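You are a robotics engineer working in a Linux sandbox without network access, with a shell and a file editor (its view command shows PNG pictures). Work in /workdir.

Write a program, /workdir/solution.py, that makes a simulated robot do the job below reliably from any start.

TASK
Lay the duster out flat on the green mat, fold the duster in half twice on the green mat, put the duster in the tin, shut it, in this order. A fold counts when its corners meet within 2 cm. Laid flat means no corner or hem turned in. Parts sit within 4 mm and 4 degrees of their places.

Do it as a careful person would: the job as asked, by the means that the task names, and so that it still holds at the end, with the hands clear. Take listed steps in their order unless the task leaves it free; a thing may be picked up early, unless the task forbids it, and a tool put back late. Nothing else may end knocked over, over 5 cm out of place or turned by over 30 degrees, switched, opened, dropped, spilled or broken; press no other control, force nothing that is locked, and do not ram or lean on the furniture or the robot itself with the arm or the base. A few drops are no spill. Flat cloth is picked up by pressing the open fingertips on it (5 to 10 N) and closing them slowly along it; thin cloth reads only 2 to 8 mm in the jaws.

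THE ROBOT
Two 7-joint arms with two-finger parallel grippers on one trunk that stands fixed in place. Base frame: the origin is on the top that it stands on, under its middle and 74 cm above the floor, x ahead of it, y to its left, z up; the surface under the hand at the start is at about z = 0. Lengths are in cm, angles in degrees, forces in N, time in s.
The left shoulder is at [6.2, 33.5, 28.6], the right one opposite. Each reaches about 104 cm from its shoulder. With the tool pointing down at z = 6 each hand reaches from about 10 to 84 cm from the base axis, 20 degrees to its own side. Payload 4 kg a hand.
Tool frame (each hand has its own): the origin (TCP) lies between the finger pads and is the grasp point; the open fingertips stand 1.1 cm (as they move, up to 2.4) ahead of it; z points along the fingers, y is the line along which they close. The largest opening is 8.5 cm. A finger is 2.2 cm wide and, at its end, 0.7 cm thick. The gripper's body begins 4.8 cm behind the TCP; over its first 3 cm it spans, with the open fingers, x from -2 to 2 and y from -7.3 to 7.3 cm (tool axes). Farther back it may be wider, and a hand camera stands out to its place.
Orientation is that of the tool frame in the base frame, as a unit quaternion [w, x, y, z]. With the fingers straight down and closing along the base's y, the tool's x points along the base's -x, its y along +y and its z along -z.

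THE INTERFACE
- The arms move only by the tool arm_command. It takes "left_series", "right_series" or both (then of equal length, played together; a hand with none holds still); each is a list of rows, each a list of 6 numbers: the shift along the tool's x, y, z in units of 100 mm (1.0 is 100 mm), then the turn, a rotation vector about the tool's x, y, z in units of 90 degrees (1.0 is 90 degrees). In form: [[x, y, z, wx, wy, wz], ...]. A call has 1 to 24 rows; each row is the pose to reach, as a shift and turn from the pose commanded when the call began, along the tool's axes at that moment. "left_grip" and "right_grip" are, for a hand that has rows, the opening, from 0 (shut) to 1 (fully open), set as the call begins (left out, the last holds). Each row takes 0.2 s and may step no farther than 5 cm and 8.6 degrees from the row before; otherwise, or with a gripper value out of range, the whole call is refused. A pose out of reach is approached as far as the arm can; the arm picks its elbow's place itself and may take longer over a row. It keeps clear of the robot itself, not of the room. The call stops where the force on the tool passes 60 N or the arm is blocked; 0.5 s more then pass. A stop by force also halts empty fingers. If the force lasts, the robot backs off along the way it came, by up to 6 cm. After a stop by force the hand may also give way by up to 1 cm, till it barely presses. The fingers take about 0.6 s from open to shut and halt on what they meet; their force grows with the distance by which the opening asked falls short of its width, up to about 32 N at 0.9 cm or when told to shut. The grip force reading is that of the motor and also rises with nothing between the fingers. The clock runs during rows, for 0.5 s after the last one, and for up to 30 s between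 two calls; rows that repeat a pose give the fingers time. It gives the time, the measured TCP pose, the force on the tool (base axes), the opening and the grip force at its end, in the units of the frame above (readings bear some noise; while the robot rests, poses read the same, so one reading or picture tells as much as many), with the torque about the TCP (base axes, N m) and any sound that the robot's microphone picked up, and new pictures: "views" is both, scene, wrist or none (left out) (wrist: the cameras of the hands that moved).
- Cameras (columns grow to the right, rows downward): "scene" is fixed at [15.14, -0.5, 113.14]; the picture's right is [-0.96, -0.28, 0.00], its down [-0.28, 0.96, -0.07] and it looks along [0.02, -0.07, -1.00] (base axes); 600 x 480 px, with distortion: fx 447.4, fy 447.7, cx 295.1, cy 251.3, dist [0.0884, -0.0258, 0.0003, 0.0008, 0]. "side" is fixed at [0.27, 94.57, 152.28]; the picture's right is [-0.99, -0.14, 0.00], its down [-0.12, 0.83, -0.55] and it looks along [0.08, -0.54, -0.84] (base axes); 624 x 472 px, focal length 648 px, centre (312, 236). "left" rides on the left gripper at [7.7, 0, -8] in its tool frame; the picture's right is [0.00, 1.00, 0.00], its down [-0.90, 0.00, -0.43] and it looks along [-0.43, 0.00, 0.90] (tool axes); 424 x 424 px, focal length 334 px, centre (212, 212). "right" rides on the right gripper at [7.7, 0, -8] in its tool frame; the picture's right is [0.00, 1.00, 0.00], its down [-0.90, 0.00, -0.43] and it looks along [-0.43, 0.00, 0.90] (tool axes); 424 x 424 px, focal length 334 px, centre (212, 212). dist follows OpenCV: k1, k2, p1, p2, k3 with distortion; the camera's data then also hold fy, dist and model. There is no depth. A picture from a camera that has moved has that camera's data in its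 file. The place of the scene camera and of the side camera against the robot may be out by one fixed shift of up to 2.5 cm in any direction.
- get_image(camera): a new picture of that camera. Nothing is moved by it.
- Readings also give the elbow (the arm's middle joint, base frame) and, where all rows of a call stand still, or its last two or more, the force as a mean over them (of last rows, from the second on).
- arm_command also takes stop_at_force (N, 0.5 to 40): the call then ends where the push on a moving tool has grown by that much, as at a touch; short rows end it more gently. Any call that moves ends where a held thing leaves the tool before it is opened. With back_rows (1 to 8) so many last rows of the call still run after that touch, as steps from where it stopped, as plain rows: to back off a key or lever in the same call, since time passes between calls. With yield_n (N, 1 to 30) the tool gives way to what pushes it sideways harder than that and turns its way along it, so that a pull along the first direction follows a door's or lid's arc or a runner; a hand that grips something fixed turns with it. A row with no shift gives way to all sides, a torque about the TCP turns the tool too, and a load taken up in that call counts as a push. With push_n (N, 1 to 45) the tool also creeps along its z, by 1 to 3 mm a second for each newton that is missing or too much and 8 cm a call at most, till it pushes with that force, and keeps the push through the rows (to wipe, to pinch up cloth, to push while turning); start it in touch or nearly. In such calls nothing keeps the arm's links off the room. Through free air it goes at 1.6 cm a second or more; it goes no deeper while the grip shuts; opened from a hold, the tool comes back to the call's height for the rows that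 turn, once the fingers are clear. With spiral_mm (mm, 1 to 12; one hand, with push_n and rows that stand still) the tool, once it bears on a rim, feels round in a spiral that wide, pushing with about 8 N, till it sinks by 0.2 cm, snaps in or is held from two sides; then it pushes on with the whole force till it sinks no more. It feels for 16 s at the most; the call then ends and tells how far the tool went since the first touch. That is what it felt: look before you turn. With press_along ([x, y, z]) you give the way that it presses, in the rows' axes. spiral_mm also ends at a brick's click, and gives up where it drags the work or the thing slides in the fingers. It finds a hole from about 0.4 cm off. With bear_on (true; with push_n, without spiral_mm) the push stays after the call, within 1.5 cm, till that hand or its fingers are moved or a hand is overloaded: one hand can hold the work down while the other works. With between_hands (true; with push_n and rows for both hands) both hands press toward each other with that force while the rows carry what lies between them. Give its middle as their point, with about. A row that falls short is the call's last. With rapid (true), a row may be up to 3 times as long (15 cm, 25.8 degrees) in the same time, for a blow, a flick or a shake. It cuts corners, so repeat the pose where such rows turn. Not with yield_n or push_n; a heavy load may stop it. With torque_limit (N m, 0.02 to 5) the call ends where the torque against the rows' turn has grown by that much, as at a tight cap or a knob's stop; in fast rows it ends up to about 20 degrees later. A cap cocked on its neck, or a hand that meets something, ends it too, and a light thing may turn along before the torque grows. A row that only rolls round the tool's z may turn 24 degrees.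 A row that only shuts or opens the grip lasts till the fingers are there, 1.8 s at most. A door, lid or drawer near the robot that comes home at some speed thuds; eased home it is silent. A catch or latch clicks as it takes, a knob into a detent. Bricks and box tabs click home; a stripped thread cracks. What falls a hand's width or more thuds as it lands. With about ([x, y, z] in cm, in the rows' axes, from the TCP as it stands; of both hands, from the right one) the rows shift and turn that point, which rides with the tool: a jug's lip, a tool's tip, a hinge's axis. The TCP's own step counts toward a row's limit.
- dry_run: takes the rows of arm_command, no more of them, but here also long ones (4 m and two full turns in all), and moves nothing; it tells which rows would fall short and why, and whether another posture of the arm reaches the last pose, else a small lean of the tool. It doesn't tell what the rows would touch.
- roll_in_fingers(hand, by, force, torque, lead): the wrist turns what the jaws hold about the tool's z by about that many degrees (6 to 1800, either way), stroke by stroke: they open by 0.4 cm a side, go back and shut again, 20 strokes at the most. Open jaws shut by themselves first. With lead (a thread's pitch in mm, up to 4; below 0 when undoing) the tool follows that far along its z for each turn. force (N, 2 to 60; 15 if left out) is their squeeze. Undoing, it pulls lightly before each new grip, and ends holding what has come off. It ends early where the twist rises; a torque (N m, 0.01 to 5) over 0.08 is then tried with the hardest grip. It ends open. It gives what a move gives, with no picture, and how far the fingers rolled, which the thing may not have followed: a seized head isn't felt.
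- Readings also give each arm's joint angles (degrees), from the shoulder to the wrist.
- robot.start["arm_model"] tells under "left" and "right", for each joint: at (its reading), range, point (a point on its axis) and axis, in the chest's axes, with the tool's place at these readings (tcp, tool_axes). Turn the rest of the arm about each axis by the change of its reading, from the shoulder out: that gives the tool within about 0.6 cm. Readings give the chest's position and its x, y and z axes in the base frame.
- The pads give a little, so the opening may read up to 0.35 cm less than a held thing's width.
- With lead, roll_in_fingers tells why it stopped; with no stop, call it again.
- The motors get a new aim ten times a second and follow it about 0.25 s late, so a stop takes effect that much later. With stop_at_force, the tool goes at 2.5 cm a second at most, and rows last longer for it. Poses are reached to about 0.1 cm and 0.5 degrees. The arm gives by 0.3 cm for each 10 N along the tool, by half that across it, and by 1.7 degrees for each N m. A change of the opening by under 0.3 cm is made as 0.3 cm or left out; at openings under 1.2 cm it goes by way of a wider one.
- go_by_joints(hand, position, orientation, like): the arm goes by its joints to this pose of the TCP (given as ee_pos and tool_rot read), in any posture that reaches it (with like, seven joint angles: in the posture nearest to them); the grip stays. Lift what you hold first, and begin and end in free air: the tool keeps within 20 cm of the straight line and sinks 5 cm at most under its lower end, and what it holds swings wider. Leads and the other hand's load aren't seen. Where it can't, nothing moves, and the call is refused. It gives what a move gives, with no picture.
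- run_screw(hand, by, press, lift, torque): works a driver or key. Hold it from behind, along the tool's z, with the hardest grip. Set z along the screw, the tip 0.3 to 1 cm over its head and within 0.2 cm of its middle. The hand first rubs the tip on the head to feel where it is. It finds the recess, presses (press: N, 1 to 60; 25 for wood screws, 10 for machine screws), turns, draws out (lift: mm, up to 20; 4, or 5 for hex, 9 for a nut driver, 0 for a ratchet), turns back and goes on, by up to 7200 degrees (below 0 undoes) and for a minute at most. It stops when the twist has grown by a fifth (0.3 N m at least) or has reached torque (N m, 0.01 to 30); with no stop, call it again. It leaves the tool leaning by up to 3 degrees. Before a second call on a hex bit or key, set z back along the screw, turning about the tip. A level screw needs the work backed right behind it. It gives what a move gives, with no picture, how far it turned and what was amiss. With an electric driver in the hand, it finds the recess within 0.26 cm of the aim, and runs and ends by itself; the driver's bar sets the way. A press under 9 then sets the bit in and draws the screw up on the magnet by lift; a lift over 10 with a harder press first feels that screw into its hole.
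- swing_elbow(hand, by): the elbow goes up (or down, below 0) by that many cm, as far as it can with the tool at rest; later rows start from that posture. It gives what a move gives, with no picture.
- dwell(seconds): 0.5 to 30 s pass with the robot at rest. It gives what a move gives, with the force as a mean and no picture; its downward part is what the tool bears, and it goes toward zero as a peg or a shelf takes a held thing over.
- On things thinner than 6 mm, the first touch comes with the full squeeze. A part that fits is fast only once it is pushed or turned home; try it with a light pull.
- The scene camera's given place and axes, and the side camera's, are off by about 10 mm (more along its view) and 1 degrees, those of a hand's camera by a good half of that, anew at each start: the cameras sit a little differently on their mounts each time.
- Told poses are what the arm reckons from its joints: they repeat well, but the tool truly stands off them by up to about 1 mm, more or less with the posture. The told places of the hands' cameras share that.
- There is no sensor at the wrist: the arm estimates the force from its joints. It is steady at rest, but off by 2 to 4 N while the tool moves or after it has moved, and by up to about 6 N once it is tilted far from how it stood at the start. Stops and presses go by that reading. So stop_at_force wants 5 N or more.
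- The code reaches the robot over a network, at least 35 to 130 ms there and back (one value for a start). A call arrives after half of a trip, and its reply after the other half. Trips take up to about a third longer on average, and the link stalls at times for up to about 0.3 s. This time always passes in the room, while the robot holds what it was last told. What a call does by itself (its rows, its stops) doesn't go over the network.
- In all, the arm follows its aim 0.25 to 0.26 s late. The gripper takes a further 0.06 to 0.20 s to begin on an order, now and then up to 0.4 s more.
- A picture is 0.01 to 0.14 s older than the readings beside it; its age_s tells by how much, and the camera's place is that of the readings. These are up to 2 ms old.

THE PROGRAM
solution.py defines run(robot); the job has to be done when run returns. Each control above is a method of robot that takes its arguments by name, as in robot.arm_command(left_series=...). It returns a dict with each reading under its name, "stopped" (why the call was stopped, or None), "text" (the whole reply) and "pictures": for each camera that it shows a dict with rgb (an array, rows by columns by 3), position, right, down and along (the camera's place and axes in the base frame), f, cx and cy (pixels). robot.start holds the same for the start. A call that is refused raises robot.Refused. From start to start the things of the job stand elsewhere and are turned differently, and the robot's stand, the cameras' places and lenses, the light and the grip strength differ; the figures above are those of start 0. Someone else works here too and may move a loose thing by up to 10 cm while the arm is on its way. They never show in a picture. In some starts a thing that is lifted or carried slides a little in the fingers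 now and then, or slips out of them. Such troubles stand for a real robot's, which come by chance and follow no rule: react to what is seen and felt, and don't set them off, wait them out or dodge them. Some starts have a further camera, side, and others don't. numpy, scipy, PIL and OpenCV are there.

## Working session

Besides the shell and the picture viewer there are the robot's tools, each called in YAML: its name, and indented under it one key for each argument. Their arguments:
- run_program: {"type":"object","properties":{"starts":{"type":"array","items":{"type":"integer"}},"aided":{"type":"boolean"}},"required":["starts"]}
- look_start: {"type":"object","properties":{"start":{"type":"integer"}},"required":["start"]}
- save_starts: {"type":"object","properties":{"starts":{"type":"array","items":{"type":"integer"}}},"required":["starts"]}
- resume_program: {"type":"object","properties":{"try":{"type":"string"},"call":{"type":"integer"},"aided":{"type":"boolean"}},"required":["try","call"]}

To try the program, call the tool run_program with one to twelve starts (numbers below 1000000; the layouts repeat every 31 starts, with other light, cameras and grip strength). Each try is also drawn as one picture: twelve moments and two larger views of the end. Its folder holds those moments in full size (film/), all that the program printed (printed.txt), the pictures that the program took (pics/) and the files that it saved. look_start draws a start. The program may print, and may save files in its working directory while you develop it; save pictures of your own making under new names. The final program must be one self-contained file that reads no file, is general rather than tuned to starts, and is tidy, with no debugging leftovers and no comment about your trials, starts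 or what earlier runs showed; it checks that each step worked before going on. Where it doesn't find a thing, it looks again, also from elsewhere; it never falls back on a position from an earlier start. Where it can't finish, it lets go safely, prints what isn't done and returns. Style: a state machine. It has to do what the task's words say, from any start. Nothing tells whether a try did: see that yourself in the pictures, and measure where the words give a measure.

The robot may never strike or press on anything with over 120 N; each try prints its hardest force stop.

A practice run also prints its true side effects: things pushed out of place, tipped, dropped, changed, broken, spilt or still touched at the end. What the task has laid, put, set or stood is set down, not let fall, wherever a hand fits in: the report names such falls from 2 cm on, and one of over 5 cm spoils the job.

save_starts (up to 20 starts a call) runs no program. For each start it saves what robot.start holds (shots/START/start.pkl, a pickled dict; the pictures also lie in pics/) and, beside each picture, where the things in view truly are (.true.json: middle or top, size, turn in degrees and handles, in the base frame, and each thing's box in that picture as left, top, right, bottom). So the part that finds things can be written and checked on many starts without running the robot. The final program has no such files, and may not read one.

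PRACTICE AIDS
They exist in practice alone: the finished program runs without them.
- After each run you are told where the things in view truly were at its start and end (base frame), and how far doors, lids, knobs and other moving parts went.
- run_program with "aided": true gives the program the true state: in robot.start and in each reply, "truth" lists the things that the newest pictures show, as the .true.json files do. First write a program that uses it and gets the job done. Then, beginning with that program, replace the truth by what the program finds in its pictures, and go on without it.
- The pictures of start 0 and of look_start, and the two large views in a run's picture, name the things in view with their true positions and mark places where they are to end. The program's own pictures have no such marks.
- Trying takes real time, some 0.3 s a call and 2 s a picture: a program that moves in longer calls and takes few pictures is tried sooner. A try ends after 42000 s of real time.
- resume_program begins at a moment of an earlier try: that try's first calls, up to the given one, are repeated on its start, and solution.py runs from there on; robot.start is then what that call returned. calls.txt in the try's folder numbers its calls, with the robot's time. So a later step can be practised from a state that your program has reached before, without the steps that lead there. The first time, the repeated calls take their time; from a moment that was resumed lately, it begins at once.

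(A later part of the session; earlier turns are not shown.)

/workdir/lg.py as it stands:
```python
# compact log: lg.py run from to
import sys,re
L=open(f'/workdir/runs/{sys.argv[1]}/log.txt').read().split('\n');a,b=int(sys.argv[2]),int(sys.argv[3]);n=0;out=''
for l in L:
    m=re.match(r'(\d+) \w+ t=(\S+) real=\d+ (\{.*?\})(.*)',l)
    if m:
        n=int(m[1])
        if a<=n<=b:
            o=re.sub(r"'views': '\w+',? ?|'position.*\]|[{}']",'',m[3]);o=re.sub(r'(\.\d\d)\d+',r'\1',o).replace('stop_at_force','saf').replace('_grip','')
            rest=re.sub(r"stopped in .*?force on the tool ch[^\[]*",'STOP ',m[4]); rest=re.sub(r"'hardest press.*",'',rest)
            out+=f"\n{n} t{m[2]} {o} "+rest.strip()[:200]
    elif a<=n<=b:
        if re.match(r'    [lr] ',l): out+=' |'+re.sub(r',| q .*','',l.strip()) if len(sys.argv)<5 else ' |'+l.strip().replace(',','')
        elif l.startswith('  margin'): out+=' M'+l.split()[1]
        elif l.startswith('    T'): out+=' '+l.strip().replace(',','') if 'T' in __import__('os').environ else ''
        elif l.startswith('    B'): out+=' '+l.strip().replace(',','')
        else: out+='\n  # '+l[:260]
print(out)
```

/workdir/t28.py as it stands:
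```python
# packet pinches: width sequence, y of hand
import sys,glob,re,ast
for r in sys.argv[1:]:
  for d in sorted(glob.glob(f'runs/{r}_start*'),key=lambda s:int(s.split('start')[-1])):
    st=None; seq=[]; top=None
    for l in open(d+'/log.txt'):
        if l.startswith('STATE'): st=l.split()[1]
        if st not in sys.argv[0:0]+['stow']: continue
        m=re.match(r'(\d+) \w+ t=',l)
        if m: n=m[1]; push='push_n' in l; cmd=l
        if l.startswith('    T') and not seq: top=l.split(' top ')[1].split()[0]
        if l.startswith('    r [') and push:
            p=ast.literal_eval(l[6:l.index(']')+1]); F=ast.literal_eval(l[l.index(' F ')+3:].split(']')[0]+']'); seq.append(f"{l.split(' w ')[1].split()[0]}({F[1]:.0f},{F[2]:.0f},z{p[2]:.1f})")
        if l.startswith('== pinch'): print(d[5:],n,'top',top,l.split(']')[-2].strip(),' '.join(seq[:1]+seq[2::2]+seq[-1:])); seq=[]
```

View /workdir/m.png

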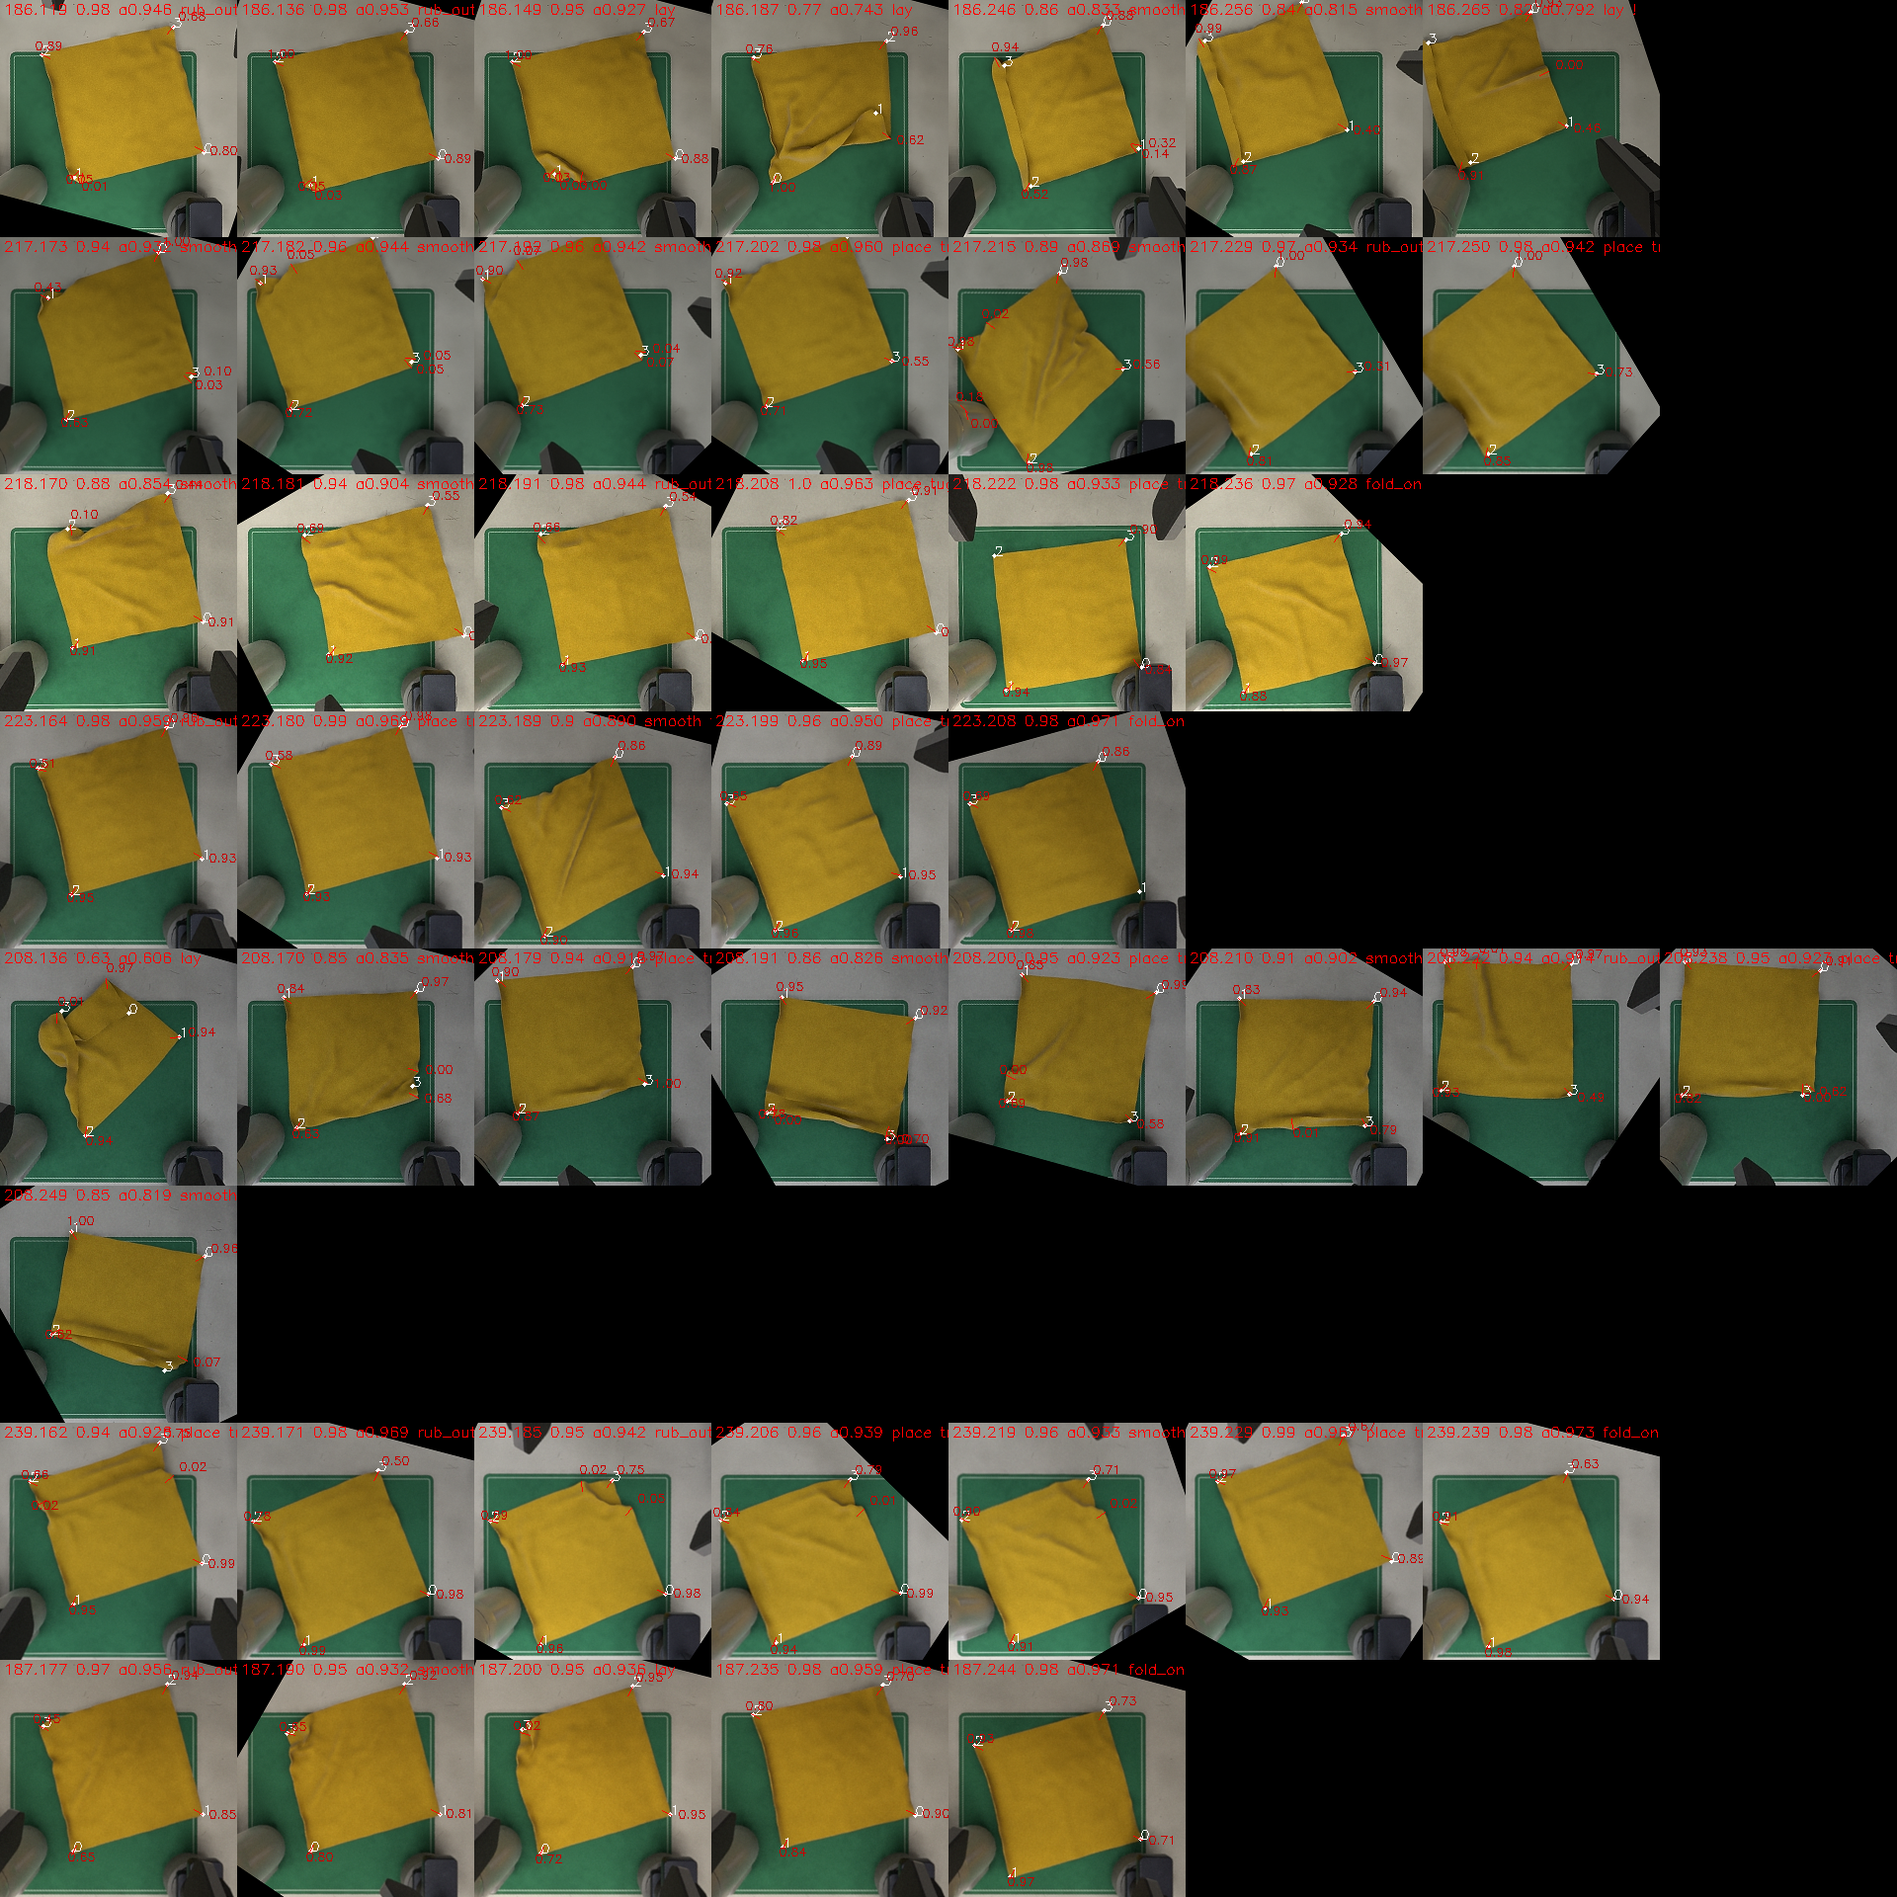

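```bash
cd /workdir && python3 t19.py 043 044 045 | cut -c1-200; python3 t28.py 044 045 2>&1 | cut -c1-170; python3 lg.py 046_start254 228 262 | cut -c1-200
```

```text
125              
126 10.0/28      f1 [ 0.0  0.0][ 1.8  1.6]
128 9.0/0        f1 [ 0.1  0.0][-0.2 -0.1]
129 9.0/28       f1 [ 0.2 -0.3][ 0.0 -0.3]
135 10.0/28      f1 [ 0.0 -0.4][ 0.1 -0.6]
139 9.0/0        f1 [ 0.0  0.1][ 0.2  0.2]
140 9.0/28       f1 [ 0.1 -0.2][ 0.1 -0.1]
141 10.0/28      f1 [ 0.4 -0.3][ 0.0 -0.3]
143 9.0/0        f1 [ 2.9  0.1][ 2.2 -0.4]
144 9.0/28       f1 [ 0.2 -0.2][ 0.0 -0.2]
145 10.0/28      f1 [ 0.2  0.0][ 0.0 -0.1]
146              
044_start155 208 top 2.7 5.70 10.00 90.82 5.81(-4,10,z2.5) 4.29(-7,11,z2.7) 2.81(-5,9,z2.9) 1.48(-4,9,z3.0) 0.99(-3,3,z3.0) 0.99(-3,3,z3.0)
044_start157 198 top 2.6 5.70 10.00 87.72 5.81(-2,7,z2.3) 4.4(-8,9,z2.5) 2.77(-5,11,z2.6) 1.41(-2,8,z2.7) 0.55(-1,2,z2.8) 0.55(-1,2,z2.8)
044_start158 202 top 2.5 5.70 15.00 87.42 5.84(-3,15,z2.4) 4.49(-13,15,z2.6) 2.88(-11,19,z2.8) 1.52(-7,15,z2.8) 1.15(-6,5,z2.9) 1.15(-6,5,z2.9)
044_start160 203 top 1.6 5.70 15.00 89.60 5.88(-2,12,z2.4) 4.59(-10,14,z2.6) 2.99(-9,14,z2.7) 1.6(-6,14,z2.8) 1.05(-2,2,z2.9) 1.05(-2,2,z2.9)
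044_start161 282 top 2.1 5.70 10.00 88.29 5.83(-2,9,z2.4) 4.28(-9,10,z2.6) 2.74(-5,10,z2.8) 1.22(-4,9,z2.8) 0.43(-3,2,z2.9) 0.43(-3,2,z2.9)
044_start162 193 top 3.0 5.70 10.00 89.95 5.76(-1,11,z2.4) 4.35(-6,10,z2.6) 2.68(-2,9,z2.7) 1.37(-5,10,z2.8) 0.76(-3,5,z2.9) 0.76(-3,5,z2.9)
044_start163 204 top 1.9 5.70 15.00 89.13 5.85(-3,12,z2.4) 4.41(-10,14,z2.6) 2.64(-7,15,z2.7) 1.17(-6,14,z2.8) 0.36(-2,2,z2.9) 0.36(-2,2,z2.9)
044_start165 206 top 2.4 5.70 15.00 88.87 5.89(-4,17,z2.4) 4.53(-15,18,z2.5) 2.88(-6,12,z2.7) 1.52(-9,18,z2.8) 1.13(-4,6,z2.8) 1.13(-4,6,z2.8)
044_start167 238 top 2.8 5.70 10.00 88.49 5.8(-3,11,z2.4) 4.2(-7,10,z2.6) 2.72(-6,11,z2.7) 1.4(-2,9,z2.8) 0.8(-1,3,z2.9) 0.8(-1,3,z2.9)
044_start169 194 top 2.2 5.70 10.00 89.30 5.84(-2,10,z2.4) 4.48(-8,12,z2.6) 2.95(1,12,z2.7) 1.2(-2,11,z2.8) 0.48(-3,4,z2.9) 0.48(-3,4,z2.9)
044_start173 194 top 2.4 5.70 15.00 88.91 5.84(-3,13,z2.4) 4.48(-6,13,z2.6) 2.96(-6,14,z2.7) 1.64(-6,15,z2.8) 0.48(1,3,z2.9) 0.48(1,3,z2.9)
044_start181 211 top 2.2 5.70 15.00 87.19 5.92(-4,15,z2.4) 4.59(-11,15,z2.5) 2.99(-12,16,z2.7) 1.56(-6,14,z2.8) 0.65(-2,4,z2.9) 0.65(-2,4,z2.9)
045_start157 204 top 2.3 5.00 12.00 134.51 5.14(-5,12,z2.4) 3.77(-10,13,z2.6) 2.11(-6,14,z2.7) 0.93(-1,4,z2.8) 0.41(-1,5,z2.8)
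045_start158 221 top 3.1 5.00 12.00 147.30 5.15(-7,12,z2.5) 3.73(-12,12,z2.7) 1.96(-5,13,z2.8) 0.53(-2,5,z2.9) 0.53(-2,5,z2.9)
045_start160 218 top 2.0 4.00 12.00 134.22 4.11(-3,11,z2.7) 2.89(-6,13,z2.8) 1.19(-4,12,z2.8) 0.48(1,4,z2.9) 0.48(1,4,z2.9)
045_start161 227 top 1.9 4.00 12.00 134.38 4.1(-4,10,z2.7) 2.81(-11,11,z2.8) 1.33(-5,12,z2.8) 0.14(-2,3,z2.9) 0.14(-2,3,z2.9)
045_start161 242 top 1.7 4.20 12.00 134.38 4.18(-6,12,z2.7) 2.88(-6,10,z2.8) 1.33(-3,11,z2.8) 0.14(-2,4,z2.9) 0.14(-2,4,z2.9)
045_start161 257 top 2.1 4.40 12.00 134.38 4.54(-5,10,z2.7) 2.95(-8,11,z2.8) 1.22(-4,10,z2.8) 0.4(-3,3,z2.9) 0.4(-3,3,z2.9)
045_start162 268 top 5.4 5.00 12.00 127.83 5.07(-1,11,z2.5) 3.65(-3,13,z2.7) 1.92(-2,14,z2.9) 0.65(-0,5,z3.0) 0.4(-2,5,z3.0)
045_start163 238 top 4.4 5.00 12.00 103.69 5.04(0,10,z3.3) 3.6(-1,6,z2.8) 2.01(-4,13,z2.9) 0.69(-2,5,z3.2) 0.69(-1,4,z3.2)
045_start165 218 top 2.1 4.00 12.00 135.20 4.12(-2,9,z2.7) 2.83(-6,13,z2.8) 1.31(-3,10,z2.8) 0.48(-1,2,z2.9) 0.48(-1,2,z2.9)
045_start167 211 top 2.6 4.00 12.00 133.87 4.04(-5,13,z2.7) 2.8(-10,14,z2.8) 1.16(-4,15,z2.8) 0.52(-2,7,z2.8) 0.52(-2,7,z2.8)
045_start169 216 top 2.7 5.00 12.00 135.26 5.12(-3,10,z2.5) 3.68(-7,12,z2.7) 1.96(-2,11,z2.8) 0.43(0,4,z2.9) 0.43(-0,3,z2.9)
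045_start181 207 top 1.9 4.00 12.00 132.56 4.08(-5,12,z2.7) 2.92(-9,14,z2.8) 1.53(-2,13,z2.8) 0.61(-0,4,z2.9) 0.61(-0,4,z2.9)

228 t500.3 right: np.float64(0.16), push_n: 16.4  |r [24.14 18.97 2.76] F [0.4 -1.2 10.4] M [0.35 -0.22 -0.14] w 1.67 5.4
229 t501.5 right: 0.05, push_n: 5.4  |r [24.12 19.14 2.88] F [1.9 -1.7 5.2] M [0.15 0.2 -0.24] w 0.87 15.5
230 t502.8 right: 0.0, push_n: 4.4  |r [24.16 19.11 2.89] F [0.8 -2.1 5.1] M [0.08 0.21 -0.2] w 0.68 20.6
231 t503.6   |r [24.16 19.11 2.89] F [0.8 -1.8 5.0] w 0.68 20.1 B tin [39.0 -15.2 2.5] -76.0 0 B tin lid [33.2 -42.3 1.8] 5.0 0
232 t504.5   |r [24.15 19.07 3.26] F [-0.2 -1.6 1.0] w 0.53 17.2 B tin [39.0 -15.2 2.5] -76.0 0 B tin lid [33.2 -42.3 1.8] 5.0 0
  # == pinch [. right [23.9, 16.8, 0.5, -2.2, -0.2, -5.4] 5.70 15.00 87.75] -> True
233 t506.1 right: 0.67  |r [24.14 19.05 3.22] F [-0.1 -1.5 0.8] w 5.74 0.1 B tin [39.0 -15.2 2.5] -76.0 0 B tin lid [33.2 -42.3 1.8] 5.0 0 M4.8
234 t508.6   |r [23.9 16.52 8.83] F [0.0 0.5 -1.3] w 5.74 0.1
235 t509.7 right: 0.69  |r [18.9 16.9 13.8] F [-0.4 1.7 0.8] w 6.04 0.1
236 t510.6   |r [18.92 16.9 13.71] F [-0.7 2.0 1.0] w 6.04 0.2 B tin [39.0 -15.2 2.5] -76.0 0 B tin lid [33.2 -42.3 1.8] 5.0 0
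  # == hover [. right [23.9, 16.8, 0.5, -2.2, -0.2, -5.4] 5.90] -> Outline(a0.173 open0.47 [Tip([17.4, 14.7] 59 q0.56)])
237 t512.4 right: 0.69  |r [23.99 17.7 3.85] F [0.6 0.0 1.2] w 6.04 0.0
238 t514.1 saf: 5 STOP |r [23.95 17.61 2.42] F [0.5 0.2 0.9] w 5.89 1.0
239 t515.1 push_n: 16.2  |r [23.98 17.69 2.36] F [0.1 -2.6 13.3] M [-0.6 0.03 0.01] w 6.04 4.1
240 t516.8 right: np.float64(0.60), push_n: 16.2  |r [23.95 17.53 2.39] F [-1.8 -12.2 16.8] M [-0.65 0.0 -0.17] w 5.52 9.2
241 t518.0 right: np.float64(0.51), push_n: 16.2  |r [23.98 17.78 2.5] F [-0.3 -12.9 16.5] M [-0.72 0.22 -0.31] w 4.77 9.2
242 t519.8 right: np.float64(0.42), push_n: 16.2  |r [24.05 18.91 2.69] F [1.0 -0.2 11.8] M [-0.53 0.28 -0.17] w 3.47 1.2
243 t521.5 right: np.float64(0.34), push_n: 16.2  |r [24.06 18.89 2.7] F [0.2 -5.5 14.8] M [-0.7 0.3 -0.04] w 3.01 2.9
244 t523.3 right: np.float64(0.25), push_n: 16.2  |r [24.07 19.67 2.75] F [0.3 -0.9 13.3] M [-0.45 0.07 -0.05] w 2.2 0.0
245 t525.0 right: np.float64(0.16), push_n: 16.2  |r [24.09 20.04 2.75] F [-0.9 -3.7 14.5] M [-0.11 -0.07 -0.05] w 1.49 2.4
246 t526.2 right: 0.05, push_n: 5.2  |r [24.07 19.99 2.85] F [-0.3 -3.7 5.5] M [-0.22 0.1 -0.16] w 0.81 12.9
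247 t527.4 right: 0.0, push_n: 4.2  |r [24.15 20.09 2.89] F [-0.2 -1.6 2.0] M [-0.15 0.1 -0.16] w 0.81 13.0
248 t528.2   |r [24.16 20.11 2.87] F [-0.7 -1.9 3.6] w 0.81 13.4 B tin [39.0 -15.2 2.5] -76.0 0 B tin lid [33.2 -42.3 1.8] 5.0 0
249 t529.1   |r [24.16 20.12 3.43] F [-1.1 -0.1 0.1] w 0.84 12.5 B tin [39.0 -15.2 2.5] -76.0 0 B tin lid [33.2 -42.3 1.8] 5.0 0
  # == pinch [. right [23.9, 17.9, 0.5, -2.2, -0.2, -5.2] 5.90 15.00 87.75] -> True M6.7
250 t531.7   |r [24.42 23.46 21.32] F [-0.4 0.6 0.7] w 0.84 13.1 B tin [39.0 -15.2 2.5] -76.0 0 B tin lid [33.2 -42.3 1.8] 5.0 0 M10.5
251 t535.6   |r [37.93 -11.44 21.29] F [1.1 0.8 0.6] w 0.84 12.5 B tin [39.0 -15.2 2.5] -76.0 0 B tin lid [33.2 -42.3 1.8] 5.0 0
252 t536.5   |r [37.93 -11.4 21.25] F [1.3 1.1 0.5] w 0.84 12.1 B tin [39.0 -15.2 2.5] -76.0 0 B tin lid [33.2 -42.3 1.8] 5.0 0
  # == follow [R([39.12, -15.18] 14.5 [18.4, 18.4] t5.0) [.]] -> 0.75 M13.3
253 t538.9   |r [35.33 -0.33 17.37] F [1.1 0.5 -0.3] w 0.81 12.1 B tin [39.0 -15.2 2.5] -76.0 0 B tin lid [33.2 -42.3 1.8] 5.0 0 M4.6
254 t549.0 saf: 12  |r [39.73 -17.78 3.93] F [-0.8 0.2 -0.7] w 0.43 4.4 B tin [39.0 -15.2 2.5] -76.0 0 B tin lid [33.2 -42.3 1.8] 5.0 0
255 t550.3 right: 0.33  |r [40.0 -18.88 4.19] F [-0.5 0.6 -1.5] w 2.85 0.1 B tin [39.0 -15.2 2.5] -76.0 0 B tin lid [33.2 -42.3 1.8] 5.0 0
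256 t551.6   |r [40.04 -18.89 14.25] F [-0.1 -1.0 -0.2] w 2.85 0.0
  # PRINT ENOUGH
  # 
```

```bash
cd /workdir && cat t19.py; python3 t19.py 044 | cut -c1-220;  python3 t19.py 045 | cut -c1-220; cat pk.py | head -30; cat c.py | head -20
```

```text
# corner offsets (against the mean of the two lowest layers) per stage
import sys,glob,re,ast,numpy as np
np.set_printoptions(precision=1,suppress=True,floatmode='fixed',sign=' ')
for d in sorted(glob.glob(f'runs/{sys.argv[1]}_start*'),key=lambda s:int(s.split('start')[-1])):
    st=None; out=[]; order=None; pend=False; S=''; yaw=None
    for l in open(d+'/log.txt'):
        if l.startswith('STATE'): st=l.split()[1]; pend=True
        if l.startswith('>> V aside') and not S: S=l.split()[3]+'/'+l.split()[5]
        if l.startswith('>> S'): S+=' '+l[3:].strip()
        if l.startswith('    B tin ['): tin=np.array(ast.literal_eval(l[l.index('['):l.index(']')+1])); ty=float(l.split(']')[1].split()[0])
        if l.startswith('    T'):
            T=np.array(ast.literal_eval(l[6:l.index(' top')]))
            if st=='fold_once' and order is None and T[:,0].max()>25: pass
            if st=='spread' or (st=='fold_once' and False): F=T
            if pend and st=='fold_twice':
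                near=np.argsort(T[:,1])[:2]; far=np.argsort(T[:,1])[2:]
                o=[near[np.argmin(T[near,2])],near[np.argmax(T[near,2])],far[np.argmax(T[far,2])],far[np.argmin(T[far,2])]]
                order=o; out.append('f1 '+str((T[o[1]]-T[o[0]])[:2])+str((T[o[2]]-T[o[3]])[:2])); pend=False
            if pend and st in('check_folds','check_tin') and order:
                pend=False; P=T[order]; D=np.linalg.norm(P[:,None]-P,axis=-1).max(); R=P-P[3]
                if st=='check_tin':
                    c=P[:,:2].mean(0)-tin[:2]; a=np.degrees(np.arctan2(c[1],c[0]))-135; a=ty+90*round((a-ty)/90); a=np.radians(a)
                    R[:,:2]=R[:,:2]@np.array([[np.cos(a),-np.sin(a)],[np.sin(a),np.cos(a)]]); b=(P[3,:2]-tin[:2])@np.array([[np.cos(a),-np.sin(a)],[np.sin(a),np.cos(a)]])
                out.append(f'{st[6:9]} {D:.1f} '+''.join(str(r[:2]) for r in R[:3])+(f' z{R[:3,2].max():.1f}' if st!='check_tin' else ' at'+str(b)))
    print(d[14:].ljust(3),S.ljust(12),' | '.join(out))
155 8.0/4.8 S0   f1 [ 0.3 -0.4][-1.5  0.5] | fol 2.2 [-1.4  0.0][-1.8  1.2][-1.5  0.6] z1.5 | tin 1.4 [-0.7 -0.7][-0.4  0.6][-0.8  0.4] at[-5.9  7.3]
157 9.0/4.8 S0   f1 [ 0.1  0.1][-0.3 -0.6] | fol 1.2 [-0.5 -0.7][-0.1  0.4][ 0.0 -0.5] z0.9 | tin 2.6 [ 0.6  0.3][ 0.9  1.0][-0.5 -1.1] at[-8.4  5.5]
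158 8.0/4.8 S1   f1 [-0.1 -0.3][ 0.1 -0.3] | fol 1.3 [ 0.5 -0.9][ 0.6  0.3][-0.1 -0.3] z1.0 | tin 1.5 [ 0.3 -1.1][ 0.9  0.3][-0.3 -0.1] at[-7.1  7.5]
160 9.0/4.8 S1   f1 [ 0.0  0.0][-0.1 -0.2] | fol 0.4 [-0.1  0.0][-0.1  0.0][ 0.0 -0.3] z0.3 | tin 0.5 [ 0.2  0.1][ 0.2  0.1][-0.1  0.1] at[-6.9  7.5]
161 8.0/4.8 S0   f1 [ 0.2 -0.3][-1.4  1.1] | fol 2.3 [-0.9  1.3][-0.9  2.1][-1.3  1.1] z0.8 | tin 3.3 [ 0.2  1.4][ 0.1  1.7][-2.2 -0.6] at[-6.2  4.9]
162 9.0/4.8 S0   f1 [ 0.2 -0.1][ 0.0  0.0] | fol 2.1 [ 0.0 -0.9][ 1.9  0.1][-0.1 -0.4] z0.3 | tin 2.1 [-0.4 -2.0][ 0.9 -0.5][-0.2 -0.0] at[-7.0  5.9]
163 8.0/4.8 S1   f1 [ 0.1 -0.1][ 0.1 -0.3] | fol 1.4 [ 0.5 -0.4][ 0.3  0.1][ 0.1 -0.5] z1.2 | tin 1.3 [ 0.2 -0.9][ 0.1 -0.5][ 0.0 -0.4] at[-6.9  6.9] | tin 1.3 [ 0.2 -0.9][ 0.1 -0.5][ 0.0 -0.4] at[-6.9  6.9]
165 9.0/4.8 S1   f1 [ 0.0  0.2][ 0.0 -0.1] | fol 1.1 [ 0.1 -0.4][ 0.4  0.4][ 0.2 -0.3] z1.0 | tin 1.3 [ 0.5 -0.8][ 1.0  0.4][ 0.2  0.2] at[-8.3  6.8] | tin 1.3 [ 0.4 -0.9][ 1.0  0.3][ 0.1  0.1] at[-8.3  6.8]
167 8.0/4.8 S0   f1 [ 0.4 -0.4][-0.1 -0.5] | fol 3.3 [ 0.8 -1.0][ 2.4  0.6][-0.3 -1.2] z0.9 | tin 2.6 [ 1.4 -1.7][ 2.6 -0.1][ 0.3 -1.3] at[-7.2  6.6]
169 9.0/4.8 S0   f1 [ 0.2  0.1][-0.2 -0.2] | fol 1.4 [-0.3 -0.1][ 0.1  0.7][ 0.0 -0.4] z1.1 | tin 2.9 [ 0.4  0.4][ 0.9  1.3][-0.9 -0.8] at[-7.2  5.0]
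173 8.0/4.8 S1   f1 [ 0.2 -0.2][ 0.1 -0.2] | fol 1.7 [ 0.4 -0.3][ 0.4  0.6][ 0.0 -0.3] z1.6 | tin 2.5 [-0.8 -1.2][-0.7 -1.1][-1.4 -2.1] at[-7.3  5.9]
181 9.0/4.8 S1   f1 [-0.2 -0.5][ 0.2 -0.6] | fol 4.0 [ 1.3 -1.0][ 3.5  0.5][-0.1 -1.1] z0.9 | tin 3.4 [-0.1 -2.2][ 1.5 -0.8][-1.5 -2.5] at[-6.1  7.3]
155              
157 9.0/4.8      f1 [ 0.0  0.0][-0.4 -0.2] | fol 1.1 [-0.1  0.7][-0.1  0.7][-0.1 -0.4] z0.2 | tin 5.4 [ 2.3  4.7][ 2.3  4.7][-0.0  1.6] at[-8.9 -0.6]
158 9.0/4.8      f1 [ 0.1 -0.1][-0.2 -0.4] | fol 0.9 [ 0.4 -0.3][ 0.1  0.5][ 0.0 -0.3] z0.6
160 9.0/4.8      f1 [ 0.3 -0.3][ 0.0 -0.3] | fol 1.4 [ 0.0 -0.9][-0.1 -0.1][ 0.0 -0.5] z1.1 | tin 1.9 [ 0.1  1.7][ 0.1  1.9][ 0.1  1.5] at[-9.0  2.0]
161 9.0/4.8      f1 [ 0.1 -0.1][-0.2  0.3] | fol 0.8 [ 0.3 -0.1][ 0.2  0.5][ 0.0 -0.2] z0.4
162 9.0/4.8      f1 [ 3.5 -1.2][ 0.1  1.4] | fol 4.4 [ 3.4  2.2][ 2.0 -1.5][ 0.2  1.6] z1.7
163 9.0/4.8      f1 [ 0.0  0.0][ 0.0 -0.2] | fol 1.4 [ 0.3 -0.4][ 0.2  0.2][ 0.0 -0.4] z1.3
165 9.0/4.8      f1 [ 0.2 -0.1][ 0.0 -0.2] | fol 1.2 [ 0.2 -0.3][-0.1  0.1][ 0.0 -0.3] z1.1 | tin 1.2 [ 0.1  0.7][-0.1  0.8][ 0.1  0.7] at[-8.5  2.0]
167 9.0/4.8      f1 [ 0.2 -0.1][ 0.0  0.0] | fol 1.2 [ 0.8  0.6][ 0.2  1.1][ 0.0 -0.1] z0.7 | tin 3.3 [ 0.5  2.8][ 0.6  3.2][ 0.1  2.1] at[-8.9  1.4]
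169 9.0/4.8      f1 [ 0.2  0.4][-0.1 -0.4] | fol 2.5 [ 1.2  1.4][ 0.5  1.2][-0.1 -0.5] z1.6 | tin 3.9 [ 1.8  1.7][ 1.8  3.4][ 0.7  2.0] at[-6.6 -0.7]
173 9.0/4.8      f1 [ 0.3 -0.1][ 0.0 -0.3] | fol 1.8 [ 1.1 -0.1][ 0.3  0.6][ 0.1 -0.3] z1.4
181 9.0/4.8      f1 [ 0.0  0.2][ 0.0 -0.3] | fol 0.9 [ 0.5 -0.5][ 0.1  0.1][ 0.0 -0.2] z0.6 | tin 2.2 [ 0.5  2.2][ 0.2  2.2][ 0.1  1.9] at[-8.5  1.9]
# pk.py RUN : packet close view (hover before stow) and in tin
import sys,glob,re,os,subprocess
args=[];a2=[]
for d in sorted(glob.glob(f'runs/{sys.argv[1]}_start*')):
    L=open(d+'/log.txt').read(); run=os.path.basename(d); have=sorted(int(f[-7:-4]) for f in glob.glob(d+'/r*.pkl'))
    m=re.search(r'STATE stow after call (\d+)',L)
    if not m: continue
    n=[h for h in have if h>int(m[1])]
    args+=[run,f'{n[1]}w']
    m=re.search(r'STATE check_tin after call (\d+)',L)
    if m: args+=[f'{[h for h in have if h>int(m[1])][0]}w']
    else: args+=[f'{have[-1]}w']
subprocess.run(['python3','c.py','6','300']+args)
# c.py cols size run n[cam] ... : crop of the scene picture round the duster (or raw wrist with l/r/w)
import sys;from ld import *
cols,H=int(sys.argv[1]),int(sys.argv[2]);ims=[];C=dict(l='left',r='right',s='scene',d='side')
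for a in sys.argv[3:]:
    if '_' in a: run=a;continue
    n=int(a.rstrip('lrsdw')); d=ld(run,n); P=d['pictures']
    for c in a.lstrip('0123456789') or 's':
        name=C.get(c) or [k for k in P if k in('left','right')][0]
        if name not in P: ims.append(np.zeros((H,H,3),np.uint8)); continue
        p=P[name]; im=p['rgb'][:,:,::-1]
        if c in 'sd':
            t=[t for t in d['truth'] if t['name']=='duster']; x=np.array(t[0]['centre'] if t else [24,15,0])-p['position']; v=np.array([p['right'],p['down'],p['along']])@x
            u=(int(p['cx']+p['f']*v[0]/v[2]),int(p['cy']+p['f']*v[1]/v[2])); im=cv2.getRectSubPix(np.ascontiguousarray(im),(150,150),u)
        im=np.uint8(255*(cv2.resize(im,(H,H),interpolation=cv2.INTER_AREA if H<im.shape[0] else cv2.INTER_CUBIC)/255.)**.8)
        cv2.putText(im,f'{run[:3]}.{run[9:]} {n}{c}',(3,14),0,.5,(0,0,255),1);ims.append(im)
while len(ims)%cols: ims.append(0*ims[0])
cv2.imwrite('/workdir/m.png',np.vstack([np.hstack(ims[i:i+cols]) for i in range(0,len(ims),cols)]))
```

```bash
cd /workdir && python3 c.py 7 270 046_start192 $(ls runs/046_start192/r*.pkl | sed 's/.*r\([0-9]*\).pkl/\1/' | awk '$1>=195' | sed 's/^0*//;s/$/w/' | head -14) 046_start254 $(ls runs/046_start254/r*.pkl | sed 's/.*r\([0-9]*\).pkl/\1/' | awk '$1>=215' | sed 's/^0*//;s/$/w/' | head -14); cp m.png m1.png; python3 pk.py 044
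```

```text
(no output)
```

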